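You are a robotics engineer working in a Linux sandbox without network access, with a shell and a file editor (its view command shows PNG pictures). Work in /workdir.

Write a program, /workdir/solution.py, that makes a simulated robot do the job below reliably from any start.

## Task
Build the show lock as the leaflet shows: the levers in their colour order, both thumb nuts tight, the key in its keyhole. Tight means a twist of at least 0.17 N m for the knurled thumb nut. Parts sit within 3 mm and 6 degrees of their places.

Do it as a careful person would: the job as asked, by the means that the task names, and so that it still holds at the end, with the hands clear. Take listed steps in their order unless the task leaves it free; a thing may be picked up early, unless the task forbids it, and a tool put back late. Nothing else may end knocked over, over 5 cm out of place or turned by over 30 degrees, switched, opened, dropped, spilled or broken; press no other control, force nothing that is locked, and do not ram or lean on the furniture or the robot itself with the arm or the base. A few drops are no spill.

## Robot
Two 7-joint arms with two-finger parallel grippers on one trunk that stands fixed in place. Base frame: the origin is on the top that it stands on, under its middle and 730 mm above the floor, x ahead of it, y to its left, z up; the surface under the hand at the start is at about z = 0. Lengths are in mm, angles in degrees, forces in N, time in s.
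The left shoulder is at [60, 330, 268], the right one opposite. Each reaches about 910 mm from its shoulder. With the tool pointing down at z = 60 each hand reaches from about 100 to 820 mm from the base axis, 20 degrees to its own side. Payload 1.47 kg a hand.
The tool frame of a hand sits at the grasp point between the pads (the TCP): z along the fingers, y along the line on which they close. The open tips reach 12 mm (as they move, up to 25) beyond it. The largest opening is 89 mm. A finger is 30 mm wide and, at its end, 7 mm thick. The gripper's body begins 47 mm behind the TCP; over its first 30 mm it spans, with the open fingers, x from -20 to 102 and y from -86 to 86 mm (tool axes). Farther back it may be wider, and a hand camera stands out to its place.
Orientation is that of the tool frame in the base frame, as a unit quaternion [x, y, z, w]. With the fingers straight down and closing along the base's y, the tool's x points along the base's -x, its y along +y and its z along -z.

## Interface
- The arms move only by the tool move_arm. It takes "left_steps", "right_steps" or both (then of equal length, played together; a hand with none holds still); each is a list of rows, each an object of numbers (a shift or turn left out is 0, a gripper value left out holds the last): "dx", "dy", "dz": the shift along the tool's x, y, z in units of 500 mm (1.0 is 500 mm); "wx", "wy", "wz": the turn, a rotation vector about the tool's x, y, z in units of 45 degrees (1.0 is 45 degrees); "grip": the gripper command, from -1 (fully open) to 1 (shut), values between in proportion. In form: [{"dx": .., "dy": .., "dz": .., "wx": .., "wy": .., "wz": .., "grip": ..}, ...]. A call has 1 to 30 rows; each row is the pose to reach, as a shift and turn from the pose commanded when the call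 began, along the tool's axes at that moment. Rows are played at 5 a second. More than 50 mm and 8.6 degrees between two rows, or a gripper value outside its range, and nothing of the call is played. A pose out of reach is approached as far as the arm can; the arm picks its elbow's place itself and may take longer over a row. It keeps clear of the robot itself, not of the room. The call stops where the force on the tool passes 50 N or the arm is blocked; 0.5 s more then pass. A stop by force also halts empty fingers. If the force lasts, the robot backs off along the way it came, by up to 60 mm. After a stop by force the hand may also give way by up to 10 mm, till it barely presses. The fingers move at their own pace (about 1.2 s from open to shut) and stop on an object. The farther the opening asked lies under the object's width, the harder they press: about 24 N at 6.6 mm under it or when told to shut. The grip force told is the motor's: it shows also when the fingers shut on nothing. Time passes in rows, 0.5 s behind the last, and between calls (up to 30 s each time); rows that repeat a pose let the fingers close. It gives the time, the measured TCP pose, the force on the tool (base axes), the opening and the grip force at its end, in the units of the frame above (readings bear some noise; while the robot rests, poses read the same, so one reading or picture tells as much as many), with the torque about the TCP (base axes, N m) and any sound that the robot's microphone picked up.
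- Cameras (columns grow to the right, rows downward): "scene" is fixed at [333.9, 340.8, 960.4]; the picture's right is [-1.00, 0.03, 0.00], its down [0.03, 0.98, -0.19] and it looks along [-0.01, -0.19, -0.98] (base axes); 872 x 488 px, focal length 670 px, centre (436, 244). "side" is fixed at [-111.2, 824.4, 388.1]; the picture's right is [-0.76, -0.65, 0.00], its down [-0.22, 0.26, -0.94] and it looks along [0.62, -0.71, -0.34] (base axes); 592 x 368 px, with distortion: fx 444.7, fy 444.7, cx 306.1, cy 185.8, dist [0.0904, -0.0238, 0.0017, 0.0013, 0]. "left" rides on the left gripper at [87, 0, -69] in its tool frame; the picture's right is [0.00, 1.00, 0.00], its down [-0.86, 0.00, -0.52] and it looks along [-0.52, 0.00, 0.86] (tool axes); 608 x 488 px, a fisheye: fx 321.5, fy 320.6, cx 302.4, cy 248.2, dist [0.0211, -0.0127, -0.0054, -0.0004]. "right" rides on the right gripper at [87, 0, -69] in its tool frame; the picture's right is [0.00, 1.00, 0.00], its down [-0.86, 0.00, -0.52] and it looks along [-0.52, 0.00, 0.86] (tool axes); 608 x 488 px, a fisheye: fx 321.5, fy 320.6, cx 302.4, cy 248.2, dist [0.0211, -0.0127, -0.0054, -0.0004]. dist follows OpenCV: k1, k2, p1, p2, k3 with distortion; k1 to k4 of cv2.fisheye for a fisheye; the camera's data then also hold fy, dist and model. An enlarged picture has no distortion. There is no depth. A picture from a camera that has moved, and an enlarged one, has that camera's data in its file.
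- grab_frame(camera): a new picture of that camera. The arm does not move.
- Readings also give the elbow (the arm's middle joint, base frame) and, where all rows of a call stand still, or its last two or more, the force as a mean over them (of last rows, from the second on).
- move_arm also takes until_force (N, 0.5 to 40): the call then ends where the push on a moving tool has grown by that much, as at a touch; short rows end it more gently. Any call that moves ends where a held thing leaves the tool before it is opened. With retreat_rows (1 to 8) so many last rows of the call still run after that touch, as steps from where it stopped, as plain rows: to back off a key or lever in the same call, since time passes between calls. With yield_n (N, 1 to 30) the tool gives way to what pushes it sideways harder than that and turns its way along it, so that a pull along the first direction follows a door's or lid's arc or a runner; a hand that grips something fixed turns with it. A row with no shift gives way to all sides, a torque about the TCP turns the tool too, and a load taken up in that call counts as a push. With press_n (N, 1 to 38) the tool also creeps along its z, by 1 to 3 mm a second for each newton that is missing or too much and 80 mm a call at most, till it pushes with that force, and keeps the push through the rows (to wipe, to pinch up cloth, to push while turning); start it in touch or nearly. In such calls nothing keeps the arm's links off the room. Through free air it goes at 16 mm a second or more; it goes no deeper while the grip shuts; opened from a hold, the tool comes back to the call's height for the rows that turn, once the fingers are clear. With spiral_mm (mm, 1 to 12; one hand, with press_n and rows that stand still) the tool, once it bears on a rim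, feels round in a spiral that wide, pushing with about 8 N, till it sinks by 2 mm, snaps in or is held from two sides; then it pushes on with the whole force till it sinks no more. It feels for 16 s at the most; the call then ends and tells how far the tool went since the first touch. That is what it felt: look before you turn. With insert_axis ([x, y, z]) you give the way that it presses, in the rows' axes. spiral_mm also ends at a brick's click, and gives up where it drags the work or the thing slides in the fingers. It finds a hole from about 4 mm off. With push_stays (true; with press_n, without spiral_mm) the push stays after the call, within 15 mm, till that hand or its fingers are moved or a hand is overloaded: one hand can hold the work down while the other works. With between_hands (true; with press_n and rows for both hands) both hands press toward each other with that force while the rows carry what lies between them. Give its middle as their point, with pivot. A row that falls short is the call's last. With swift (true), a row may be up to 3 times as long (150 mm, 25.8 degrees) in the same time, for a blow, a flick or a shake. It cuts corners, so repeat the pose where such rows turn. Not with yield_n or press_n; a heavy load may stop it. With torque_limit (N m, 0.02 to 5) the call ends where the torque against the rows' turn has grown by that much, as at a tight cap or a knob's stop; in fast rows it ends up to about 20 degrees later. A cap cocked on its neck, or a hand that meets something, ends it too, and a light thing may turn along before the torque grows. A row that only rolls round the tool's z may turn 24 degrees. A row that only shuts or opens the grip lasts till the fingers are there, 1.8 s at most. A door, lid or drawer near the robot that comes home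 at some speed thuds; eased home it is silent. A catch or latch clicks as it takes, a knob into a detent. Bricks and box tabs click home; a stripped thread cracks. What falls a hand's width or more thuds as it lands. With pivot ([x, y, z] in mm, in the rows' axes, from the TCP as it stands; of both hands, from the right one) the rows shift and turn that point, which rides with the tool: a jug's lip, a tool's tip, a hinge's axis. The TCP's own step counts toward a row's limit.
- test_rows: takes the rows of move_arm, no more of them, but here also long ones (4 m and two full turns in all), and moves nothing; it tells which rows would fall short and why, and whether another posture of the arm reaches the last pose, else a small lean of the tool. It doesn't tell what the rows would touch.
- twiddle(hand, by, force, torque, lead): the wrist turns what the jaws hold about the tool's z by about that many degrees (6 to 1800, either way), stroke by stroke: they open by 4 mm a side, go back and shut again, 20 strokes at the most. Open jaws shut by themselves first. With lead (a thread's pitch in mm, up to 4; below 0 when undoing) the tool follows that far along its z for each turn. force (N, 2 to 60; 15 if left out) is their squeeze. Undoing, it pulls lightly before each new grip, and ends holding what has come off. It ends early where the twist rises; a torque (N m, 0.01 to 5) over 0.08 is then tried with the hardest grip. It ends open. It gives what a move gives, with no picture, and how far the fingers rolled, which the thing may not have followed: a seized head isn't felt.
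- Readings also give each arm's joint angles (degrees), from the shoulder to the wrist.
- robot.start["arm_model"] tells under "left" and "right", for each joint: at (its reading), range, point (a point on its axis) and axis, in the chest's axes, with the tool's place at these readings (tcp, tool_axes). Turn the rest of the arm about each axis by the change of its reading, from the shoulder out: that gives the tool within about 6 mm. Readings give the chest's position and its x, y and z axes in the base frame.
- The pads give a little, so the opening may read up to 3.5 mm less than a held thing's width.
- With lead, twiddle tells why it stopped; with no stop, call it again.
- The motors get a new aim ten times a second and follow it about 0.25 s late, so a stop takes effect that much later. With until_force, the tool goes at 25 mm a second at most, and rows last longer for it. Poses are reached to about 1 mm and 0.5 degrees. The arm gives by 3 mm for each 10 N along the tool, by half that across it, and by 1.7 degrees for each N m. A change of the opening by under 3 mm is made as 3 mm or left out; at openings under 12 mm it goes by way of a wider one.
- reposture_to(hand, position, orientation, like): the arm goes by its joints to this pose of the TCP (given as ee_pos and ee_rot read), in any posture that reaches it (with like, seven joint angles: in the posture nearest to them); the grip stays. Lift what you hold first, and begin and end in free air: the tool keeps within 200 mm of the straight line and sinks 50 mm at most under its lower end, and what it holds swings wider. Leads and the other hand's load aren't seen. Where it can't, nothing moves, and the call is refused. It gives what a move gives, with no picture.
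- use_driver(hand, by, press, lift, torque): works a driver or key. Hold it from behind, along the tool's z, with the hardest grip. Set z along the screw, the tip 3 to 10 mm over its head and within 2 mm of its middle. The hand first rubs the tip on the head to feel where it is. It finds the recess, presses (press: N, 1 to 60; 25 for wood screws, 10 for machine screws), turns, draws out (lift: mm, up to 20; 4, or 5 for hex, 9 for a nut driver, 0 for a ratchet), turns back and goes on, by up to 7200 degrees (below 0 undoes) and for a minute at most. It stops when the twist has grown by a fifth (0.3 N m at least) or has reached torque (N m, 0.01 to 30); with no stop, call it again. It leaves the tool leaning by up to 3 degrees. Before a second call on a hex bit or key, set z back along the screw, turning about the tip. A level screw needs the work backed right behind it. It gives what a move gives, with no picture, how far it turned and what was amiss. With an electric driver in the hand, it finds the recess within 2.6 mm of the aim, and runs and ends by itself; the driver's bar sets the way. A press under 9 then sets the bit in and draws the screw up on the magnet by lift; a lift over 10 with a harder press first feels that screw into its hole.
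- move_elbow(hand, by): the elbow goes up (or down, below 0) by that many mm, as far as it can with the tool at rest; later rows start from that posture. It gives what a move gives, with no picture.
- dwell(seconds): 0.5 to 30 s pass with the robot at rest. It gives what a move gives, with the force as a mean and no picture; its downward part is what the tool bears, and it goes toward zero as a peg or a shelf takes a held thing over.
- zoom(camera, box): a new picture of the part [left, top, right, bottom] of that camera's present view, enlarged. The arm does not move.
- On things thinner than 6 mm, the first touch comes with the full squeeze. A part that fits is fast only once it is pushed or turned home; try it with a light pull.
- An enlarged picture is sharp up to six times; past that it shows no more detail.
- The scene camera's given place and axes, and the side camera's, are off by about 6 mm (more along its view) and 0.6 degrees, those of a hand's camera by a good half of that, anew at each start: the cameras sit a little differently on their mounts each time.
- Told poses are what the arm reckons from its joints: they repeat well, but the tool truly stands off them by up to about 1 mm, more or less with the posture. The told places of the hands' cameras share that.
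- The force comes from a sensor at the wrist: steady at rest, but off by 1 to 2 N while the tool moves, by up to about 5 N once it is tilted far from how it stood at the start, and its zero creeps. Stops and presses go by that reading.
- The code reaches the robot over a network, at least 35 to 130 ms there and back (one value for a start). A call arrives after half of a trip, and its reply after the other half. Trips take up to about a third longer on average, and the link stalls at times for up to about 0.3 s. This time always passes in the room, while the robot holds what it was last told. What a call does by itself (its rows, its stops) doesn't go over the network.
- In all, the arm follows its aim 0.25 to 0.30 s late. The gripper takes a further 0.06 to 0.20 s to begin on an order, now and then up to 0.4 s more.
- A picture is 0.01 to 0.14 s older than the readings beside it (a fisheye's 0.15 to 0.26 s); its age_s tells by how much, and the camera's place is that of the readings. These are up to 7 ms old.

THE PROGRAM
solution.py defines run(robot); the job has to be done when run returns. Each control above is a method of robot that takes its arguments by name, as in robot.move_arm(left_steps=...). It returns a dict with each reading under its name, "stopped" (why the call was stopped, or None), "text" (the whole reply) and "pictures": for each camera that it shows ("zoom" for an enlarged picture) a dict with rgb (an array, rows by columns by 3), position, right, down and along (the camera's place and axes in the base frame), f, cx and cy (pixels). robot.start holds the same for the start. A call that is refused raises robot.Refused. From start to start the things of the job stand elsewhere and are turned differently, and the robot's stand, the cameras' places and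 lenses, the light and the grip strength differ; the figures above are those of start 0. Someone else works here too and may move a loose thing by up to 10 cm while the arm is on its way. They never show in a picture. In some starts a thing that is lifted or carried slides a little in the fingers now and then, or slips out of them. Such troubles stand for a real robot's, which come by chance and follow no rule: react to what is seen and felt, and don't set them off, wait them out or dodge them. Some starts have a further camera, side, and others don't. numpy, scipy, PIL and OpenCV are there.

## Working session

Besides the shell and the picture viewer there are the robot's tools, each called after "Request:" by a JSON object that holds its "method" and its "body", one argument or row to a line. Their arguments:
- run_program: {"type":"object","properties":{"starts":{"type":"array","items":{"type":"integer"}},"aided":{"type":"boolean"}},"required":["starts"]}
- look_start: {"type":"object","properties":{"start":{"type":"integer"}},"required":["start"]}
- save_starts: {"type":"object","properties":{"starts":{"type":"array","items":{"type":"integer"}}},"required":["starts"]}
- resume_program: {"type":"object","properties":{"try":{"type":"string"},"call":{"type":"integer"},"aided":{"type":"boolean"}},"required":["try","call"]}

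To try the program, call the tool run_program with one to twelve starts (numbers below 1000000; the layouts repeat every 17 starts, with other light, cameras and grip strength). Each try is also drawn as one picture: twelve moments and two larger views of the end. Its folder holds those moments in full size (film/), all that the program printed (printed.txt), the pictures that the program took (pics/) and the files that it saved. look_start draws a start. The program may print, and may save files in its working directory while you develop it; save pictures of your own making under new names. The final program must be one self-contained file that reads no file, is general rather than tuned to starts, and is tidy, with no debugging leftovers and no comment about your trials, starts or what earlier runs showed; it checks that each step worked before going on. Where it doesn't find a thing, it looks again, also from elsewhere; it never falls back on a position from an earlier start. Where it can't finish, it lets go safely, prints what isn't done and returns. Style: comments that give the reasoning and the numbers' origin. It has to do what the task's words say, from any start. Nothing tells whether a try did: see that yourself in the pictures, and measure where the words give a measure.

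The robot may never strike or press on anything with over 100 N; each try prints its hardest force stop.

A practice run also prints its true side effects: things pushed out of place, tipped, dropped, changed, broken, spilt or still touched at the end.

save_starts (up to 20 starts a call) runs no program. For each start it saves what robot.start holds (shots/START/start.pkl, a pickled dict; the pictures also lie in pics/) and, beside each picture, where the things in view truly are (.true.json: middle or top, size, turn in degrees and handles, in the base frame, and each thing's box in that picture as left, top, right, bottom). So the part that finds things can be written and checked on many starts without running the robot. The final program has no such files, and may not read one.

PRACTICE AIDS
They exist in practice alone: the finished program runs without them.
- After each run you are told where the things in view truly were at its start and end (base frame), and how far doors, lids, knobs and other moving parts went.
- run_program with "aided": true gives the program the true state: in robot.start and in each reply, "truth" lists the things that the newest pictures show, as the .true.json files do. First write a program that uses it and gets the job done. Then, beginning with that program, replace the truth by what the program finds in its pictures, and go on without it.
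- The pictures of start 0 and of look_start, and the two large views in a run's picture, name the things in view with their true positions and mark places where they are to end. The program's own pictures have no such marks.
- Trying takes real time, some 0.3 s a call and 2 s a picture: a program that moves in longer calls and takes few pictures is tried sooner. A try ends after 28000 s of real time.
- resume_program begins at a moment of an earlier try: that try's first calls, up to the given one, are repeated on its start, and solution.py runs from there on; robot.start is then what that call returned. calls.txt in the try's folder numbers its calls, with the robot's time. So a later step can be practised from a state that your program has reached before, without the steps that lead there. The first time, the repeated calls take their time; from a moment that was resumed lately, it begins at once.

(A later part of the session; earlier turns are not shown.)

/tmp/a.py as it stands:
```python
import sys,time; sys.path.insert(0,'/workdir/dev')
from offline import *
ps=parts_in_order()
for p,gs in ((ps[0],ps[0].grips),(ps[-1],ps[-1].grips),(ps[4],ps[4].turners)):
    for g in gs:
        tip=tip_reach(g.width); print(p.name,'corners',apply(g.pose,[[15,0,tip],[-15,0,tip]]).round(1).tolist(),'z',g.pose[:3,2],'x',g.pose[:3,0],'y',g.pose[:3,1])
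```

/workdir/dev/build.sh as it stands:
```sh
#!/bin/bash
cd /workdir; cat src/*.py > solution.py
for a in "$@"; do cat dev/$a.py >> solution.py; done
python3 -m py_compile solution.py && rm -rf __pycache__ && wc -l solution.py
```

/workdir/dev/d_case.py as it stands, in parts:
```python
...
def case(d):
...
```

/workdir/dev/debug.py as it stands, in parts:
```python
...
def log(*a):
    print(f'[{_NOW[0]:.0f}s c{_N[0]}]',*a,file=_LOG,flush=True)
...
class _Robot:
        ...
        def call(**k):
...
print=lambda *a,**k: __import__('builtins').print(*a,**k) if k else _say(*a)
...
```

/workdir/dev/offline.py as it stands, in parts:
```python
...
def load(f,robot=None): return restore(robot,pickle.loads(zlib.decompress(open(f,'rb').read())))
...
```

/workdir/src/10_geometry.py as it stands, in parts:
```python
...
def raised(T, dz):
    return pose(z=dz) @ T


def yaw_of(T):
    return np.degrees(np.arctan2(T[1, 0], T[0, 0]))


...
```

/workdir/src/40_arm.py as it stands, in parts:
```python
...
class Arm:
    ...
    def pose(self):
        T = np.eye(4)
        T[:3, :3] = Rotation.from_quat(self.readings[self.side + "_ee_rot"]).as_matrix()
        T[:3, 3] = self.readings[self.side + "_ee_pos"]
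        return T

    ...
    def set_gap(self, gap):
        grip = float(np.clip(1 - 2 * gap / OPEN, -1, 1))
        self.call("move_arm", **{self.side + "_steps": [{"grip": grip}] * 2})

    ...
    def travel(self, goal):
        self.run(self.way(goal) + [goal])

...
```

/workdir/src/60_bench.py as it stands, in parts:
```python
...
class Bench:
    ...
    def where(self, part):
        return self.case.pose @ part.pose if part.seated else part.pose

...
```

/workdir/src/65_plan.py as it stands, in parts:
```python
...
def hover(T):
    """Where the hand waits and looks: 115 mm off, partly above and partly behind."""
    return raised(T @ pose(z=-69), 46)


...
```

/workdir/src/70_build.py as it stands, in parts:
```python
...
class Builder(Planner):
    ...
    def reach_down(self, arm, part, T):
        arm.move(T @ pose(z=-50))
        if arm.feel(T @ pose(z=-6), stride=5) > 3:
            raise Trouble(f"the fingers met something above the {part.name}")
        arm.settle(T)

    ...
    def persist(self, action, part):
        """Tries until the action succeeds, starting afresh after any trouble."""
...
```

Request:
{"method": "run_program", "body": {
  "starts": [52,58,51,53,54,55,56,63,64,67],
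  "aided": true
}}

```text
start 52: the program ran to its end; ended at 1651 s after 850 calls; force stops 0; side effects: none; picture: runs/020_start52/film.png
truly, at the start (base frame, mm): show lock case middle [277.0, 306.0, 31.0], turned 165.0 degrees; lock bolt middle [345.0, 472.0, 10.0], turned 1.0 degrees; red lock lever middle [473.0, 362.0, 20.0], turned -7.0 degrees; blue lock lever middle [461.0, 259.0, 20.0], turned -7.0 degrees; gold lock lever middle [449.0, 156.0, 20.0], turned -7.0 degrees; green lock lever middle [467.0, 311.0, 20.0], turned -7.0 degrees; purple lock lever middle [455.0, 207.0, 20.0], turned -7.0 degrees; pivot collar middle [175.0, 169.0, 21.0], turned -76.0 degrees; latch bar middle [233.0, 413.0, 10.0], turned 0.0 degrees; handle follower middle [109.0, 139.0, 16.0], turned -165.0 degrees; keyway sleeve middle [245.0, -12.0, 12.0], turned 129.0 degrees; clear lock cover middle [402.0, 64.0, 22.0], turned 84.0 degrees; show lock key middle [455.0, 454.0, 45.0], turned -82.0 degrees; knurled thumb nut middle [109.0, 411.0, 7.0], turned 8.0 degrees; knurled thumb nut middle [410.0, 528.0, 7.0], turned -134.0 degrees; black ball knob middle [369.0, -61.0, 22.0], turned 90.0 degrees
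truly, at the end (base frame, mm): show lock case middle [311.0, 303.0, 31.0], turned 166.0 degrees; lock bolt middle [290.0, 306.0, 33.0], turned 166.0 degrees; red lock lever middle [312.0, 300.0, 28.0], turned 166.0 degrees; blue lock lever middle [312.0, 301.0, 30.0], turned 166.0 degrees; gold lock lever middle [312.0, 300.0, 34.0], turned 165.0 degrees; green lock lever middle [312.0, 300.0, 37.0], turned 166.0 degrees; purple lock lever middle [312.0, 300.0, 40.0], turned 166.0 degrees; pivot collar middle [332.0, 295.0, 44.0], turned -32.0 degrees; latch bar middle [279.0, 277.0, 33.0], turned 165.0 degrees; handle follower middle [349.0, 266.0, 39.0], turned -14.0 degrees; keyway sleeve middle [316.0, 330.0, 35.0], turned 167.0 degrees; clear lock cover middle [312.0, 303.0, 59.0], turned 166.0 degrees; show lock key middle [316.0, 330.0, 62.0], turned 165.0 degrees; knurled thumb nut middle [367.0, 322.0, 58.0], turned 11.0 degrees; knurled thumb nut middle [258.0, 296.0, 58.0], turned 171.0 degrees; swarf pan middle [369.0, -517.0, 9.0], turned -90.0 degrees
[1537s] ! the key is not to be seen in its place.
[1640s] The lock is built.
[1651s] real 3315 s, cpu 74

start 58: the program ran to its end; ended at 993 s after 615 calls; force stops 0; side effects: none; picture: runs/020_start58/film.png
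truly, at the start (base frame, mm): show lock case middle [173.0, 157.0, 31.0], turned 99.0 degrees; lock bolt middle [209.0, 308.0, 10.0], turned 8.0 degrees; red lock lever middle [490.0, 260.0, 20.0], turned -1.0 degrees; blue lock lever middle [488.0, 156.0, 20.0], turned -1.0 degrees; gold lock lever middle [486.0, 52.0, 20.0], turned -1.0 degrees; green lock lever middle [489.0, 208.0, 20.0], turned -1.0 degrees; purple lock lever middle [487.0, 104.0, 20.0], turned -1.0 degrees; pivot collar middle [263.0, -3.0, 21.0], turned -101.0 degrees; latch bar middle [203.0, 416.0, 10.0], turned -53.0 degrees; handle follower middle [403.0, 297.0, 16.0], turned 124.0 degrees; keyway sleeve middle [206.0, -72.0, 12.0], turned 57.0 degrees; clear lock cover middle [379.0, 37.0, 27.0], turned 94.0 degrees; show lock key middle [437.0, 387.0, 45.0], turned -115.0 degrees; knurled thumb nut middle [411.0, 148.0, 7.0], turned 134.0 degrees; knurled thumb nut middle [369.0, 390.0, 7.0], turned -81.0 degrees; lever rack middle [489.0, 156.0, 9.0], turned -91.0 degrees
truly, at the end (base frame, mm): show lock case middle [192.0, 126.0, 31.0], turned 99.0 degrees; lock bolt middle [187.0, 147.0, 33.0], turned 99.0 degrees; red lock lever middle [191.0, 124.0, 28.0], turned 99.0 degrees; blue lock lever middle [408.0, 147.0, 2.0], turned 15.0 degrees; gold lock lever middle [486.0, 52.0, 20.0], turned -1.0 degrees; green lock lever middle [489.0, 208.0, 20.0], turned -1.0 degrees; purple lock lever middle [487.0, 104.0, 20.0], turned -1.0 degrees; pivot collar middle [263.0, -3.0, 21.0], turned -101.0 degrees; latch bar middle [155.0, 145.0, 33.0], turned 99.0 degrees; handle follower middle [174.0, 78.0, 39.0], turned 100.0 degrees; keyway sleeve middle [218.0, 133.0, 35.0],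 turned 100.0 degrees; clear lock cover middle [379.0, 37.0, 27.0], turned 94.0 degrees; show lock key middle [437.0, 387.0, 45.0], turned -115.0 degrees; knurled thumb nut middle [408.0, 170.0, 7.0], turned 125.0 degrees; knurled thumb nut middle [369.0, 390.0, 7.0], turned -81.0 degrees; uncut steel key middle [474.0, -492.0, 19.0], turned -90.0 degrees
[556s] ! the follower has slid too far in the fingers.
[694s] DROP blue lever mid
[924s] ! the fingers met something above the blue lever.
[948s] ! the fingers met something above the blue lever.
[977s] Giving up: the fingers met something above the blue lever. Not done: blue lever, gold lever, green lever, purple lever, collar, cover, nut, nut, key.
[993s] real 975 s, cpu 67

start 51: the program ran to its end; ended at 1791 s after 917 calls; force stops 0; side effects: none; picture: runs/020_start51/film.png
truly, at the start (base frame, mm): show lock case middle [297.0, 143.0, 31.0], turned 17.0 degrees; lock bolt middle [237.0, 355.0, 10.0], turned 2.0 degrees; red lock lever middle [473.0, 252.0, 20.0], turned 1.0 degrees; blue lock lever middle [475.0, 148.0, 20.0], turned 1.0 degrees; gold lock lever middle [477.0, 44.0, 20.0], turned 1.0 degrees; green lock lever middle [474.0, 200.0, 20.0], turned 1.0 degrees; purple lock lever middle [476.0, 96.0, 20.0], turned 1.0 degrees; pivot collar middle [249.0, -11.0, 21.0], turned -89.0 degrees; latch bar middle [203.0, 405.0, 10.0], turned -4.0 degrees; handle follower middle [272.0, 264.0, 16.0], turned 77.0 degrees; keyway sleeve middle [98.0, 82.0, 12.0], turned -179.0 degrees; clear lock cover middle [335.0, -48.0, 30.0], turned 93.0 degrees; show lock key middle [423.0, 353.0, 45.0], turned -74.0 degrees; knurled thumb nut middle [293.0, 410.0, 7.0], turned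 116.0 degrees; knurled thumb nut middle [195.0, 269.0, 7.0], turned -70.0 degrees; cover rest middle [364.0, -39.0, 9.0], turned -84.0 degrees
truly, at the end (base frame, mm): show lock case middle [297.0, 143.0, 31.0], turned 17.0 degrees; lock bolt middle [317.0, 152.0, 33.0], turned 17.0 degrees; red lock lever middle [296.0, 145.0, 28.0], turned 18.0 degrees; blue lock lever middle [295.0, 146.0, 31.0], turned 18.0 degrees; gold lock lever middle [295.0, 146.0, 34.0], turned 18.0 degrees; green lock lever middle [295.0, 145.0, 37.0], turned 18.0 degrees; purple lock lever middle [295.0, 145.0, 40.0], turned 18.0 degrees; pivot collar middle [275.0, 139.0, 44.0], turned -96.0 degrees; latch bar middle [312.0, 182.0, 33.0], turned 15.0 degrees; handle follower middle [247.0, 156.0, 39.0], turned 17.0 degrees; keyway sleeve middle [307.0, 119.0, 35.0], turned 16.0 degrees; clear lock cover middle [298.0, 144.0, 59.0], turned 16.0 degrees; show lock key middle [306.0, 118.0, 62.0], turned 16.0 degrees; knurled thumb nut middle [258.0, 98.0, 58.0], turned 35.0 degrees; knurled thumb nut middle [340.0, 176.0, 58.0], turned -112.0 degrees; uncut steel key middle [474.0, -492.0, 19.0], turned -90.0 degrees
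[498s] DROP red lever lift
[781s] DROP green lever mid
[886s] ! the right arm has fallen short of its goal.
[918s] ! the fingers do not hold the green lever as they should.
[1047s] DROP purple lever lift
[1779s] The lock is built.
[1791s] real 3077 s, cpu 148

start 53: the program ran to its end; ended at 1406 s after 854 calls; force stops 0; side effects: none; picture: runs/020_start53/film.png
truly, at the start (base frame, mm): show lock case middle [327.0, 168.0, 31.0], turned -92.0 degrees; lock bolt middle [281.0, 313.0, 10.0], turned -19.0 degrees; red lock lever middle [472.0, 271.0, 20.0], turned 0.0 degrees; blue lock lever middle [473.0, 167.0, 20.0], turned 0.0 degrees; gold lock lever middle [473.0, 64.0, 20.0], turned -2.0 degrees; green lock lever middle [472.0, 219.0, 20.0], turned 0.0 degrees; purple lock lever middle [473.0, 115.0, 20.0], turned 0.0 degrees; pivot collar middle [269.0, 35.0, 21.0], turned -58.0 degrees; latch bar middle [172.0, 409.0, 10.0], turned 41.0 degrees; handle follower middle [146.0, 153.0, 16.0], turned 40.0 degrees; keyway sleeve middle [223.0, 138.0, 12.0], turned -17.0 degrees; clear lock cover middle [432.0, -19.0, 25.0], turned -71.0 degrees; show lock key middle [485.0, 350.0, 45.0], turned -88.0 degrees; knurled thumb nut middle [460.0, 432.0, 7.0], turned 80.0 degrees; knurled thumb nut middle [356.0, 401.0, 7.0], turned 48.0 degrees; show lock leaflet middle [634.0, 186.0, 133.0], turned -90.0 degrees
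truly, at the end (base frame, mm): show lock case middle [327.0, 168.0, 31.0], turned -92.0 degrees; lock bolt middle [328.0, 147.0, 33.0], turned -92.0 degrees; red lock lever middle [329.0, 169.0, 28.0], turned -92.0 degrees; blue lock lever middle [330.0, 169.0, 31.0], turned -92.0 degrees; gold lock lever middle [413.0, 211.0, 2.0], turned 100.0 degrees; green lock lever middle [475.0, 223.0, 20.0], turned 0.0 degrees; purple lock lever middle [475.0, 119.0, 20.0], turned 0.0 degrees; pivot collar middle [269.0, 35.0, 21.0], turned -58.0 degrees; latch bar middle [359.0, 141.0, 33.0], turned -94.0 degrees; handle follower middle [355.0, 211.0, 39.0], turned 87.0 degrees; keyway sleeve middle [300.0, 167.0, 35.0], turned -92.0 degrees; clear lock cover middle [432.0, -19.0, 24.0], turned -71.0 degrees; show lock key middle [485.0, 350.0, 45.0], turned -88.0 degrees; knurled thumb nut middle [460.0, 432.0, 7.0], turned 80.0 degrees; knurled thumb nut middle [356.0, 401.0, 7.0], turned 48.0 degrees; uncut steel key middle [474.0, -492.0, 19.0], turned -90.0 degrees
[440s] ! the fingers do not hold the follower as they should.
[598s] DROP blue lever lift
[723s] DROP gold lever mid
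[1389s] ! the right arm has fallen short of its goal.
[1389s] Giving up: 14 attempts at the gold lever have failed. Not done: gold lever, green lever, purple lever, collar, cover, nut, nut, key.
[1406s] real 1522 s, cpu 211

start 54: the program ran to its end; ended at 663 s after 397 calls; force stops 0; side effects: none; picture: runs/020_start54/film.png
truly, at the start (base frame, mm): show lock case middle [220.0, 153.0, 31.0], turned -7.0 degrees; lock bolt middle [212.0, 304.0, 10.0], turned -3.0 degrees; red lock lever middle [478.0, 265.0, 20.0], turned 0.0 degrees; blue lock lever middle [478.0, 161.0, 20.0], turned 0.0 degrees; gold lock lever middle [478.0, 57.0, 20.0], turned 0.0 degrees; green lock lever middle [478.0, 213.0, 20.0], turned 0.0 degrees; purple lock lever middle [478.0, 109.0, 20.0], turned 0.0 degrees; pivot collar middle [250.0, 21.0, 21.0], turned -88.0 degrees; latch bar middle [328.0, 395.0, 10.0], turned 69.0 degrees; handle follower middle [236.0, -110.0, 16.0], turned -118.0 degrees; keyway sleeve middle [209.0, 48.0, 12.0], turned 95.0 degrees; clear lock cover middle [358.0, -59.0, 30.0], turned -88.0 degrees; show lock key middle [480.0, 363.0, 45.0], turned -109.0 degrees; knurled thumb nut middle [386.0, 426.0, 7.0], turned -146.0 degrees; knurled thumb nut middle [381.0, 178.0, 7.0], turned 17.0 degrees; key block middle [477.0, 364.0, 15.0], turned -109.0 degrees
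truly, at the end (base frame, mm): show lock case middle [220.0, 153.0, 31.0], turned -7.0 degrees; lock bolt middle [241.0, 152.0, 33.0], turned -8.0 degrees; red lock lever middle [409.0, 201.0, 2.0], turned 3.0 degrees; blue lock lever middle [479.0, 161.0, 20.0], turned 0.0 degrees; gold lock lever middle [478.0, 57.0, 20.0], turned 0.0 degrees; green lock lever middle [479.0, 213.0, 20.0], turned 0.0 degrees; purple lock lever middle [478.0, 109.0, 20.0], turned 0.0 degrees; pivot collar middle [250.0, 21.0, 21.0], turned -88.0 degrees; latch bar middle [251.0, 182.0, 33.0], turned -9.0 degrees; handle follower middle [179.0, 184.0, 39.0], turned -7.0 degrees; keyway sleeve middle [219.0, 126.0, 35.0], turned -6.0 degrees; clear lock cover middle [358.0, -59.0, 30.0], turned -88.0 degrees; show lock key middle [480.0, 363.0, 45.0], turned -109.0 degrees; knurled thumb nut middle [386.0, 426.0, 7.0], turned -146.0 degrees; knurled thumb nut middle [381.0, 178.0, 7.0], turned 17.0 degrees; uncut steel key middle [474.0, -492.0, 19.0], turned -90.0 degrees
[308s] ! the fingers do not hold the bolt as they should.
[538s] DROP red lever mid
[588s] ! the fingers do not hold the red lever as they should.
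[618s] ! the fingers do not hold the red lever as they should.
[646s] Giving up: the fingers do not hold the red lever as they should. Not done: red lever, blue lever, gold lever, green lever, purple lever, collar, cover, nut, nut, key.
[663s] real 693 s, cpu 64

start 55: the program ran to its end; ended at 837 s after 516 calls; force stops 0; side effects: none; picture: runs/020_start55/film.png
truly, at the start (base frame, mm): show lock case middle [267.0, 154.0, 31.0], turned 82.0 degrees; lock bolt middle [215.0, 334.0, 10.0], turned -178.0 degrees; red lock lever middle [478.0, 265.0, 20.0], turned 0.0 degrees; blue lock lever middle [478.0, 161.0, 20.0], turned 0.0 degrees; gold lock lever middle [478.0, 57.0, 20.0], turned 0.0 degrees; green lock lever middle [478.0, 213.0, 20.0], turned 0.0 degrees; purple lock lever middle [478.0, 109.0, 20.0], turned 0.0 degrees; pivot collar middle [387.0, 119.0, 21.0], turned -106.0 degrees; latch bar middle [121.0, 102.0, 10.0], turned 90.0 degrees; handle follower middle [263.0, -57.0, 16.0], turned -8.0 degrees; keyway sleeve middle [442.0, -86.0, 12.0], turned -19.0 degrees; clear lock cover middle [343.0, -60.0, 30.0], turned -94.0 degrees; show lock key middle [420.0, 390.0, 45.0], turned -81.0 degrees; knurled thumb nut middle [332.0, 307.0, 7.0], turned -117.0 degrees; knurled thumb nut middle [291.0, 413.0, 7.0], turned 154.0 degrees; key block middle [417.0, 390.0, 15.0], turned -81.0 degrees
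truly, at the end (base frame, mm): show lock case middle [267.0, 154.0, 31.0], turned 82.0 degrees; lock bolt middle [267.0, 176.0, 33.0], turned 82.0 degrees; red lock lever middle [516.0, 331.0, 2.0], turned -50.0 degrees; blue lock lever middle [477.0, 162.0, 20.0], turned 0.0 degrees; gold lock lever middle [478.0, 58.0, 20.0], turned 0.0 degrees; green lock lever middle [477.0, 214.0, 20.0], turned 0.0 degrees; purple lock lever middle [477.0, 110.0, 20.0], turned 0.0 degrees; pivot collar middle [387.0, 119.0, 21.0], turned -106.0 degrees; latch bar middle [237.0, 183.0, 33.0], turned 81.0 degrees; handle follower middle [235.0, 112.0, 39.0], turned 86.0 degrees; keyway sleeve middle [293.0, 153.0, 35.0], turned 81.0 degrees; clear lock cover middle [343.0, -60.0, 30.0], turned -94.0 degrees; show lock key middle [421.0, 390.0, 45.0], turned -81.0 degrees; knurled thumb nut middle [332.0, 307.0, 7.0], turned -117.0 degrees; knurled thumb nut middle [291.0, 413.0, 7.0], turned 154.0 degrees; uncut steel key middle [474.0, -492.0, 19.0], turned -90.0 degrees
[452s] DROP red lever lift
[736s] ! the fingers do not hold the red lever as they should.
[781s] ! the fingers do not hold the red lever as they should.
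[821s] Giving up: the fingers do not hold the red lever as they should. Not done: red lever, blue lever, gold lever, green lever, purple lever, collar, cover, nut, nut, key.
[837s] real 845 s, cpu 70

start 56: the program ran to its end; ended at 983 s after 602 calls; force stops 0; side effects: none; picture: runs/020_start56/film.png
truly, at the start (base frame, mm): show lock case middle [314.0, 161.0, 31.0], turned -90.0 degrees; lock bolt middle [293.0, 308.0, 10.0], turned 10.0 degrees; red lock lever middle [478.0, 265.0, 20.0], turned 0.0 degrees; blue lock lever middle [478.0, 161.0, 20.0], turned 0.0 degrees; gold lock lever middle [478.0, 57.0, 20.0], turned 0.0 degrees; green lock lever middle [478.0, 213.0, 20.0], turned 0.0 degrees; purple lock lever middle [478.0, 109.0, 20.0], turned 0.0 degrees; pivot collar middle [188.0, 67.0, 21.0], turned -127.0 degrees; latch bar middle [205.0, 372.0, 10.0], turned 165.0 degrees; handle follower middle [193.0, -45.0, 16.0], turned 33.0 degrees; keyway sleeve middle [408.0, 59.0, 12.0], turned -165.0 degrees; clear lock cover middle [473.0, -46.0, 12.0], turned -102.0 degrees; show lock key middle [363.0, 421.0, 45.0], turned -114.0 degrees; knurled thumb nut middle [506.0, 363.0, 7.0], turned 64.0 degrees; knurled thumb nut middle [191.0, 275.0, 7.0], turned -107.0 degrees; cover rest middle [374.0, -24.0, 9.0], turned -90.0 degrees
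truly, at the end (base frame, mm): show lock case middle [314.0, 161.0, 31.0], turned -90.0 degrees; lock bolt middle [316.0, 139.0, 33.0], turned -90.0 degrees; red lock lever middle [316.0, 163.0, 28.0], turned -88.0 degrees; blue lock lever middle [315.0, 162.0, 31.0], turned -91.0 degrees; gold lock lever middle [316.0, 162.0, 34.0], turned -90.0 degrees; green lock lever middle [316.0, 162.0, 37.0], turned -90.0 degrees; purple lock lever middle [424.0, 139.0, 7.0], turned -33.0 degrees; pivot collar middle [188.0, 67.0, 21.0], turned -127.0 degrees; latch bar middle [347.0, 136.0, 33.0], turned -90.0 degrees; handle follower middle [340.0, 206.0, 39.0], turned 90.0 degrees; keyway sleeve middle [287.0, 159.0, 35.0], turned -92.0 degrees; clear lock cover middle [473.0, -46.0, 12.0], turned -102.0 degrees; show lock key middle [363.0, 421.0, 45.0], turned -114.0 degrees; knurled thumb nut middle [506.0, 363.0, 7.0], turned 64.0 degrees; knurled thumb nut middle [191.0, 275.0, 7.0], turned -107.0 degrees; uncut steel key middle [474.0, -492.0, 19.0], turned -90.0 degrees
[494s] DROP blue lever lift
[639s] DROP green lever lift
[855s] DROP purple lever mid
[904s] ! the right arm has fallen short of its goal.
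[935s] ! the right arm has fallen short of its goal.
[966s] Giving up: the right arm has fallen short of its goal. Not done: purple lever, collar, cover, nut, nut, key.
[983s] real 1057 s, cpu 105

start 63: the program ran to its end; ended at 3169 s after 919 calls; force stops 0; side effects: none; picture: runs/020_start63/film.png
truly, at the start (base frame, mm): show lock case middle [277.0, 167.0, 31.0], turned 175.0 degrees; lock bolt middle [192.0, 314.0, 10.0], turned 3.0 degrees; red lock lever middle [478.0, 265.0, 20.0], turned 0.0 degrees; blue lock lever middle [478.0, 161.0, 20.0], turned 0.0 degrees; gold lock lever middle [478.0, 57.0, 20.0], turned 0.0 degrees; green lock lever middle [478.0, 213.0, 20.0], turned 0.0 degrees; purple lock lever middle [478.0, 109.0, 20.0], turned 0.0 degrees; pivot collar middle [286.0, 28.0, 21.0], turned -96.0 degrees; latch bar middle [185.0, 376.0, 10.0], turned -2.0 degrees; handle follower middle [71.0, 127.0, 16.0], turned 96.0 degrees; keyway sleeve middle [249.0, -23.0, 12.0], turned 60.0 degrees; clear lock cover middle [348.0, -73.0, 30.0], turned -177.0 degrees; show lock key middle [343.0, 333.0, 45.0], turned -76.0 degrees; knurled thumb nut middle [333.0, 274.0, 7.0], turned 15.0 degrees; knurled thumb nut middle [338.0, 426.0, 7.0], turned 176.0 degrees; show lock leaflet middle [638.0, 107.0, 133.0], turned -90.0 degrees
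truly, at the end (base frame, mm): show lock case middle [277.0, 167.0, 31.0], turned 175.0 degrees; lock bolt middle [179.0, 333.0, 11.0], turned 16.0 degrees; red lock lever middle [478.0, 265.0, 20.0], turned 0.0 degrees; blue lock lever middle [478.0, 161.0, 20.0], turned 0.0 degrees; gold lock lever middle [478.0, 57.0, 20.0], turned 0.0 degrees; green lock lever middle [478.0, 213.0, 20.0], turned 0.0 degrees; purple lock lever middle [478.0, 109.0, 20.0], turned 0.0 degrees; pivot collar middle [286.0, 28.0, 21.0], turned -96.0 degrees; latch bar middle [250.0, 135.0, 33.0], turned 174.0 degrees; handle follower middle [71.0, 127.0, 16.0], turned 96.0 degrees; keyway sleeve middle [249.0, -23.0, 12.0], turned 60.0 degrees; clear lock cover middle [348.0, -73.0, 30.0], turned -177.0 degrees; show lock key middle [343.0, 333.0, 45.0], turned -76.0 degrees; knurled thumb nut middle [333.0, 274.0, 7.0], turned 15.0 degrees; knurled thumb nut middle [338.0, 426.0, 7.0], turned 176.0 degrees; uncut steel key middle [474.0, -492.0, 19.0], turned -90.0 degrees
[1258s] ! the bolt is nowhere to be seen.
[2201s] ! the bolt is nowhere to be seen.
[3148s] Giving up: the bolt is nowhere to be seen. Not done: bolt, sleeve, follower, red lever, blue lever, gold lever, green lever, purple lever, collar, cover, nut, nut, key.
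[3169s] real 5307 s, cpu 3182

start 64: the program ran to its end; ended at 1471 s after 922 calls; force stops 0; side effects: ll key block tipped; picture: runs/020_start64/film.png
truly, at the start (base frame, mm): show lock case middle [242.0, 118.0, 31.0], turned -179.0 degrees; lock bolt middle [296.0, 230.0, 10.0], turned -171.0 degrees; red lock lever middle [486.0, 220.0, 20.0], turned 0.0 degrees; blue lock lever middle [487.0, 116.0, 20.0], turned 0.0 degrees; gold lock lever middle [487.0, 12.0, 20.0], turned 0.0 degrees; green lock lever middle [487.0, 168.0, 20.0], turned 0.0 degrees; purple lock lever middle [487.0, 64.0, 20.0], turned 0.0 degrees; pivot collar middle [235.0, -60.0, 21.0], turned -120.0 degrees; latch bar middle [327.0, 316.0, 10.0], turned 164.0 degrees; handle follower middle [118.0, 70.0, 16.0], turned 101.0 degrees; keyway sleeve middle [172.0, -55.0, 12.0], turned -73.0 degrees; clear lock cover middle [376.0, -79.0, 30.0], turned 87.0 degrees; show lock key middle [487.0, 298.0, 45.0], turned -113.0 degrees; knurled thumb nut middle [416.0, 364.0, 7.0], turned 52.0 degrees; knurled thumb nut middle [412.0, 164.0, 7.0], turned 20.0 degrees; key block middle [485.0, 299.0, 15.0], turned -113.0 degrees
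truly, at the end (base frame, mm): show lock case middle [242.0, 118.0, 31.0], turned -179.0 degrees; lock bolt middle [221.0, 116.0, 33.0], turned -179.0 degrees; red lock lever middle [243.0, 115.0, 28.0], turned -179.0 degrees; blue lock lever middle [243.0, 116.0, 31.0], turned -179.0 degrees; gold lock lever middle [243.0, 115.0, 34.0], turned -179.0 degrees; green lock lever middle [243.0, 116.0, 37.0], turned -179.0 degrees; purple lock lever middle [512.0, 46.0, 10.0], turned 1.0 degrees; pivot collar middle [235.0, -60.0, 21.0], turned -120.0 degrees; latch bar middle [218.0, 84.0, 33.0], turned -180.0 degrees; handle follower middle [288.0, 93.0, 39.0], turned 180.0 degrees; keyway sleeve middle [240.0, 144.0, 35.0], turned -180.0 degrees; clear lock cover middle [376.0, -79.0, 30.0], turned 87.0 degrees; show lock key middle [512.0, 408.0, 3.0], turned 176.0 degrees; knurled thumb nut middle [416.0, 364.0, 7.0], turned 52.0 degrees; knurled thumb nut middle [412.0, 164.0, 7.0], turned 20.0 degrees; brass pattern key middle [474.0, -478.0, 19.0], turned -90.0 degrees
[528s] ! the follower has slid too far in the fingers.
[613s] DROP red lever lift
[983s] DROP gold lever mid
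[1336s] DROP purple lever lift
[1419s] ! the fingers met something above the purple lever.
[1437s] ! the fingers met something above the purple lever.
[1451s] Giving up: the fingers met something above the purple lever. Not done: purple lever, collar, cover, nut, nut, key.
[1471s] real 1668 s, cpu 220

start 67: the program ran to its end; ended at 1478 s after 879 calls; force stops 0; side effects: none; picture: runs/020_start67/film.png
truly, at the start (base frame, mm): show lock case middle [347.0, 174.0, 31.0], turned -91.0 degrees; lock bolt middle [221.0, 137.0, 10.0], turned 108.0 degrees; red lock lever middle [467.0, 273.0, 20.0], turned 0.0 degrees; blue lock lever middle [467.0, 169.0, 20.0], turned 0.0 degrees; gold lock lever middle [468.0, 65.0, 20.0], turned 0.0 degrees; green lock lever middle [467.0, 221.0, 20.0], turned 0.0 degrees; purple lock lever middle [467.0, 117.0, 20.0], turned 0.0 degrees; pivot collar middle [192.0, 30.0, 21.0], turned -65.0 degrees; latch bar middle [280.0, 390.0, 10.0], turned -133.0 degrees; handle follower middle [291.0, -22.0, 16.0], turned 21.0 degrees; keyway sleeve middle [119.0, 49.0, 12.0], turned 33.0 degrees; clear lock cover middle [420.0, -43.0, 26.0], turned 129.0 degrees; show lock key middle [474.0, 363.0, 45.0], turned -109.0 degrees; knurled thumb nut middle [559.0, 375.0, 7.0], turned 145.0 degrees; knurled thumb nut middle [302.0, 318.0, 7.0], turned 103.0 degrees; key block middle [472.0, 364.0, 15.0], turned -109.0 degrees
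truly, at the end (base frame, mm): show lock case middle [347.0, 174.0, 31.0], turned -91.0 degrees; lock bolt middle [349.0, 153.0, 33.0], turned -91.0 degrees; red lock lever middle [349.0, 175.0, 28.0], turned -91.0 degrees; blue lock lever middle [350.0, 175.0, 31.0], turned -90.0 degrees; gold lock lever middle [349.0, 176.0, 34.0], turned -92.0 degrees; green lock lever middle [515.0, 195.0, 7.0], turned -1.0 degrees; purple lock lever middle [459.0, 123.0, 20.0], turned 4.0 degrees; pivot collar middle [192.0, 30.0, 21.0], turned -65.0 degrees; latch bar middle [380.0, 149.0, 33.0], turned -91.0 degrees; handle follower middle [373.0, 219.0, 39.0], turned 90.0 degrees; keyway sleeve middle [320.0, 172.0, 35.0], turned -93.0 degrees; clear lock cover middle [420.0, -43.0, 26.0], turned 129.0 degrees; show lock key middle [474.0, 363.0, 45.0], turned -109.0 degrees; knurled thumb nut middle [559.0, 375.0, 7.0], turned 145.0 degrees; knurled thumb nut middle [302.0, 318.0, 7.0], turned 103.0 degrees; uncut steel key middle [474.0, -492.0, 19.0], turned -90.0 degrees
[471s] DROP blue lever lift
[627s] DROP green lever mid
[806s] ! the fingers do not hold the green lever as they should.
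[834s] ! the fingers do not hold the green lever as they should.
[1472s] Giving up: 14 attempts at the green lever have failed. Not done: green lever, purple lever, collar, cover, nut, nut, key.
[1478s] real 1663 s, cpu 239
```

```bash
cd /workdir; cat dev/l.sh; grep -h TORQUE runs/020_*/log.txt; dev/l.sh 020_start63 250 480 all | cut -c1-170 | grep -v "travel\|test:" | head -70
```

```text
#!/bin/bash
# l.sh RUN from to [all]: log lines between sim times
f=/workdir/runs/$1/log.txt
awk -v a=$2 -v b=$3 '{t=substr($1,2)+0} t>=a&&t<=b' $f | if [ -n "$4" ]; then cat; else grep -v "^[^]]*\] *\(  \|travel\|feel\|settle\)"; fi | cut -c1-${W:-210}
[1234s c656] TORQUE [(np.float64(1.0), -0.11), (np.float64(2.2), -0.04), (np.float64(3.3), -0.02), (np.float64(4.0), 0.0), (np.float64(5.3), 0.07), (np.float64(6.1), -0.07), (np.float64(7.2), -0.02), (np.float64(8.1), -0.12), (np.float64(9.1), -0.18), (np.float64(10.0), 0.0)]
[1478s c723] TORQUE [(np.float64(0.7), -0.01), (np.float64(1.6), 0.16), (np.float64(2.8), -0.05), (np.float64(3.6), -0.05), (np.float64(4.8), 0.13), (np.float64(5.6), 0.12), (np.float64(6.7), 0.08), (np.float64(7.5), 0.16), (np.float64(8.8), -0.03), (np.float64(9.6), 0.1)]
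[252s c154]   fit LATCH 1.00 (404.6,179.4,-0.2 y-94.6 l0.1)
[257s c157] feel left -0.52 off [-0.3  -0.23 -0.52  0.01 -0.15 -0.03] F [0.3, 0.0, -0.9]
[258s c158] settle [-0.11 -0.54 -0.11 -0.13  0.18 -0.03]
[260s c160]   fit LATCH 0.94 (405.0,179.5,-0.2 y-94.3 l0.1)
[260s c160] look_at_held latch bar change [ 0.15  0.57 -0.14  0.05 -0.22 -0.27] gap 14.1
[263s c161] layout 12 {'red': 'lift', 'purple': 'lift', 'key': 'lift'}
[271s c165]   fit LATCH 0.78 (236.3,136.2,116.1 y175.5 l0.9)
[271s c165] look_at_held latch bar change [ 0.36  0.32 -0.08  0.07 -0.96 -0.03] gap 14.1
[271s c166]   fit CASE 0.97 (277.0,166.3,-0.2 y175.4 l0.0)
[275s c168] feel left 0.14 off [-0.12  0.34  0.16  0.12  0.07 -0.26] F [0.2, 0.0, -1.0]
[276s c170]   fit LATCH 0.99 (236.9,136.3,50.5 y175.2 l0.3)
[276s c170] look_at_held latch bar change [ 0.25  0.07 -0.5   0.06  0.39 -0.  ] gap 14.1
[276s c171]   fit CASE 0.94 (277.0,166.3,-0.1 y175.5 l0.0)
[277s c172] settle [-0.23  0.14  0.18 -0.06  0.11 -0.31]
[281s c173]    move_arm {'until_force': 4} | stopped in row 16 (right hand): TOUCH line, as far along as the tool got [193.6, 140.6, 50.7] F [-0.3, -0.8, 0.2] M [0.06, -0
[281s c173] feel left 1.88 off [-0.29  0.33  1.88 -0.   -0.   -0.  ] F [-0.3, -0.8, 0.2]
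[294s c179] feel left -0.28 off [-0.48 -0.17 -0.28  0.24  0.3   0.15] F [0.1, 0.2, -0.5]
[303s c186] settle [0.24 0.07 0.32 0.24 0.3  0.15]
[306s c187] feel left -0.04 off [-0.04 -0.19  0.03 -0.34  0.09 -0.42] F [-0.1, 0.0, -0.3]
[312s c191]   fit CASE 0.99 (276.9,166.5,-0.1 y175.5 l0.1)
[312s c192]   fit LATCH 0.87 (249.6,135.2,22.8 y174.5 l0.0)
[312s c192] inspect >>> latch bar [0.4 1. ] [-0.3  0.3  0.2  0.   0.1 -1. ]
[314s c195] plan === bolt (191.2,313.8,0.4 y3.0 l0.3) right cost 6.7 gap 47.4 pick [  75.  667.   32. -162.   -0.    0.    0.] place [ 72. 524.  54.  13.]
[323s c200]   fit BOLT 0.85 (191.7,312.6,-0.1 y3.2 l0.1)
[328s c203] feel left -0.37 off [-0.67  0.24 -0.36  0.27 -0.05 -0.26] F [-0.5, 0.1, -0.2]
[331s c205] settle [ 0.23  0.2   0.54 -0.13 -0.14  0.23]
[332s c207]   fit BOLT 0.99 (191.7,312.3,-0.2 y3.3 l0.2)
[332s c207] look_at_held bolt change [ 0.17  0.13 -0.05  0.24  0.16 -0.13] gap 38.1
[336s c208]    move_arm {} | stopped in row 13 (right hand): the held thing left the tool; the commanded pose is now the measured one [228.6, 314.7, 134.3] F [0.1, 0.3, -
[336s c208] install TROUBLE the part has slipped out of the fingers
[336s c208] PRINT Another attempt is needed: the part has slipped out of the fingers.
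[340s c211] recover done
[353s c222] fallen? bolt [284. 230.  12.] True 0.46 (281.1,230.7,14.5 y178.2 l81.9)
[353s c223] fallen? bolt [191. 312.  23.] True 0.44 (175.4,321.2,2.5 y16.6 l90.1)
[353s c223] fallen? bolt [191. 312.  23.] False 0.52 (170.8,331.3,15.5 y16.4 l155.8)
[394s c227]   fit CASE 0.78 (277.5,166.4,0.0 y175.6 l0.0)
[394s c228] fallen? bolt [202. 338.  12.] True 0.66 (182.6,322.1,13.5 y16.4 l95.3)
[394s c228] fallen? bolt [202. 338.  12.] False 0.62 (182.4,322.0,13.7 y16.3 l95.3)
[394s c229] fallen? bolt [283. 230.  12.] True 0.51 (282.5,221.0,7.9 y178.4 l6.6)
[394s c230] fallen? bolt [191. 312.  23.] True 0.60 (182.4,322.8,12.5 y16.0 l92.4)
[394s c230] fallen? bolt [191. 312.  23.] False 0.56 (182.3,323.4,13.3 y16.8 l93.6)
[470s c240]   fit BOLTw 0.49 (182.4,321.9,12.3 y16.4 l95.2)
[470s c240]   fit BOLTw 0.46 (182.3,322.4,12.0 y16.3 l92.2)
[470s c243] confirm bolt False None
[478s c248]   fit BOLTw 0.47 (182.0,322.4,11.5 y16.1 l92.1)
[478s c248]   fit BOLTw 0.45 (182.1,322.4,11.6 y16.3 l92.3)
[478s c256] confirm bolt False None
```

```bash
cd /workdir; W=520 dev/l.sh 020_start52 1100 1245 all | grep -v "travel\|test:" | cut -c1-520 | head -24; grep -n "^6[3-5][0-9] " runs/020_start52/calls.txt | cut -c1-140 | head -12; ls runs/020_start52 | grep -v "^o0\|^state"
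```

```text
[1158s c623]    twiddle {'hand': 'left', 'by': 1800, 'force': 15, 'torque': 0.25, 'lead': 1.0} | fingers rolled: 900.0 strokes: 6 [368.3, 321.2, 78.9] F [0.3, -0.6, 0.1] M [0.09, 0.06, -0.01] gap 35.2
[1185s c624]    twiddle {'hand': 'left', 'by': 1800, 'force': 15, 'torque': 0.25, 'lead': 1.0} | fingers rolled: 153.0 strokes: 3 stopped: the twist at the wrist rose to the torque asked for [368.3, 321.8, 76.8] F [0.6, -0.9, 0.0] M [0.13, 0.1, -0.02] gap 34.8
[1202s c630] feel left -0.17 off [-0.01  0.17 -0.17  0.   -0.1  -0.  ] F [0.3, -0.7, -0.1]
[1208s c634] settle [ 0.25 -0.41 -0.07  0.   -0.1  -0.  ]
[1234s c656] TORQUE [(np.float64(1.0), -0.11), (np.float64(2.2), -0.04), (np.float64(3.3), -0.02), (np.float64(4.0), 0.0), (np.float64(5.3), 0.07), (np.float64(6.1), -0.07), (np.float64(7.2), -0.02), (np.float64(8.1), -0.12), (np.float64(9.1), -0.18), (np.float64(10.0), 0.0)]
[1239s c660]   fit CASE 0.94 (311.7,302.6,0.0 y166.2 l0.0)
[1239s c661]   fit NUT 0.82 (367.9,321.6,49.1 y26.2 l0.1)
[1239s c661] inspect >>> nut [1.7 0.1] [  -0.1    0.1   -1.6    0.1   -0.1 -140. ]
[1242s c664] plan === nut (411.7,527.7,0.0 y1.9 l0.0) left cost 6.8 gap 33.0 pick [ 29. 403.  30.  -7.  -0.   0.   0.] place [-10. 201.  81.  -4.]
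630:630 1202.4 s move_arm
631:631 1203.9 s move_arm
632:632 1205.1 s move_arm
633:633 1206.3 s move_arm
634:634 1207.6 s move_arm
635:635 1209.0 s move_arm
636:636 1210.2 s dwell
637:637 1211.4 s move_arm
638:638 1212.6 s dwell
639:639 1213.8 s move_arm
640:640 1214.9 s dwell
641:641 1216.2 s move_arm
calls.txt
film
film.png
log.txt
pics
printed.txt
solution.py
```

```bash
cd /workdir; cat > dev/nutprobe.py <<'EOF'

# ---- nut probe (debug only)
def _truth(arm,tag):
    rep=arm.call('grab_frame',camera=arm.side); tr=rep.get('truth'); tr=tr.get('things',tr) if isinstance(tr,dict) else tr
    log('TRUTH',tag,[{k:v for k,v in t.items() if k not in('box','size','handles')} for t in tr if ('nut' in t['name'] and t['centre'][2]>40) or 'case' in t['name']])
def _full(arm,tag,rep):
    log('R',tag,'yaw %.2f'%yaw_of(arm.pose),'z %.1f'%arm.pose[2,3],'F',rep[arm.side+'_wrist_force'],'M',rep[arm.side+'_torque'],'gap',rep[arm.side+'_finger_gap'],rep[arm.side+'_grip_force'],rep['stopped'])
def _turn(arm,deg,limit,n=30):
    rows=[{'wz':deg/45*k/n} for k in range(1,n+1)]
    _full(arm,f'turn {deg} limit {limit}',arm.call('move_arm',**{arm.side+'_steps':rows},torque_limit=limit))
    for _ in range(3): _full(arm,'dwell',arm.call('dwell',seconds=1.0))
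def _probe(robot):
    b=Builder(robot); b.persist(b.get_bearings,b.case)
    for part in b.parts[10:12]: b.persist(b.install,part); b.done.append(part)
    arm=b.active; _truth(arm,'tight')
    T=b.where(part)@b.ending.grip.pose; T=raised(T,(b.case.pose@part.seat@b.ending.grip.pose-T)[2,3])
    arm.set_gap(33); arm.travel(hover(T)); b.reach_down(arm,part,T)
    for _ in range(3): _full(arm,'open',arm.call('dwell',seconds=1.0))
    for limit in (0.12,0.17,0.25):
        arm.set_gap(0); _full(arm,'shut',arm.call('dwell',seconds=1.0)); _turn(arm,15,limit); arm.set_gap(33); _truth(arm,f'after {limit}')
    for tq in (0.25,0.35,0.5):
        rep=arm.call('twiddle',hand=arm.side,by=360,force=15,torque=tq,lead=1.0); _truth(arm,f'twiddle {tq}')
    for limit in (0.12,0.2,0.4):
        arm.set_gap(0); _turn(arm,-15,limit); arm.set_gap(33); _truth(arm,f'undo {limit}')
_run=_probe
EOF
dev/build.sh debug nutprobe; python3 -c "
import json,glob
f=glob.glob('/workdir/shots/0/pics/*scene*.true.json')[0]; t=json.load(open(f)); print(t.keys()); print([x for x in t['things'] if 'nut' in x['name']][0])"
```

```text
2315 solution.py
dict_keys(['time_s', 'things'])
{'name': 'knurled thumb nut', 'centre': [293.0, 411.0, 7.0], 'size': [24.0, 23.0, 13.0], 'yaw': 116.0, 'tilt': 0, 'foot_top_z': [0.0, 13.0], 'box': [452, 409, 470, 428]}
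```

Request:
{"method": "run_program", "body": {
  "starts": [68],
  "aided": true
}}

```text
start 68: the program ran to its end; ended at 703 s after 259 calls; force stops 0; side effects: none; picture: runs/021_start68/film.png
truly, at the start (base frame, mm): show lock case middle [297.0, 143.0, 31.0], turned 17.0 degrees; lock bolt middle [237.0, 355.0, 10.0], turned 2.0 degrees; red lock lever middle [473.0, 252.0, 20.0], turned 1.0 degrees; blue lock lever middle [475.0, 148.0, 20.0], turned 1.0 degrees; gold lock lever middle [477.0, 44.0, 20.0], turned 1.0 degrees; green lock lever middle [474.0, 200.0, 20.0], turned 1.0 degrees; purple lock lever middle [476.0, 96.0, 20.0], turned 1.0 degrees; pivot collar middle [249.0, -11.0, 21.0], turned -89.0 degrees; latch bar middle [203.0, 405.0, 10.0], turned -4.0 degrees; handle follower middle [272.0, 264.0, 16.0], turned 77.0 degrees; keyway sleeve middle [98.0, 82.0, 12.0], turned -179.0 degrees; clear lock cover middle [335.0, -47.0, 30.0], turned 93.0 degrees; show lock key middle [423.0, 353.0, 45.0], turned -74.0 degrees; knurled thumb nut middle [293.0, 411.0, 7.0], turned 116.0 degrees; knurled thumb nut middle [195.0, 269.0, 7.0], turned -70.0 degrees; key block middle [420.0, 353.0, 15.0], turned -74.0 degrees
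truly, at the end (base frame, mm): show lock case middle [297.0, 144.0, 31.0], turned 16.0 degrees; lock bolt middle [237.0, 355.0, 10.0], turned 2.0 degrees; red lock lever middle [473.0, 252.0, 20.0], turned 1.0 degrees; blue lock lever middle [475.0, 148.0, 20.0], turned 1.0 degrees; gold lock lever middle [477.0, 44.0, 20.0], turned 1.0 degrees; green lock lever middle [474.0, 200.0, 20.0], turned 1.0 degrees; purple lock lever middle [476.0, 96.0, 20.0], turned 1.0 degrees; pivot collar middle [249.0, -11.0, 21.0], turned -89.0 degrees; latch bar middle [203.0, 405.0, 10.0], turned -4.0 degrees; handle follower middle [272.0, 264.0, 16.0], turned 77.0 degrees; keyway sleeve middle [98.0, 82.0, 12.0], turned -179.0 degrees; clear lock cover middle [297.0, 145.0, 59.0], turned 16.0 degrees; show lock key middle [423.0, 353.0, 45.0], turned -74.0 degrees; knurled thumb nut middle [258.0, 100.0, 58.0], turned -6.0 degrees; knurled thumb nut middle [195.0, 269.0, 7.0], turned -70.0 degrees; collar rest middle [249.0, -11.0, 9.0], turned -89.0 degrees
[197s c121] Another attempt is needed: the cover has slid too far in the fingers.
[703s c259] real 830 s, cpu 34
```

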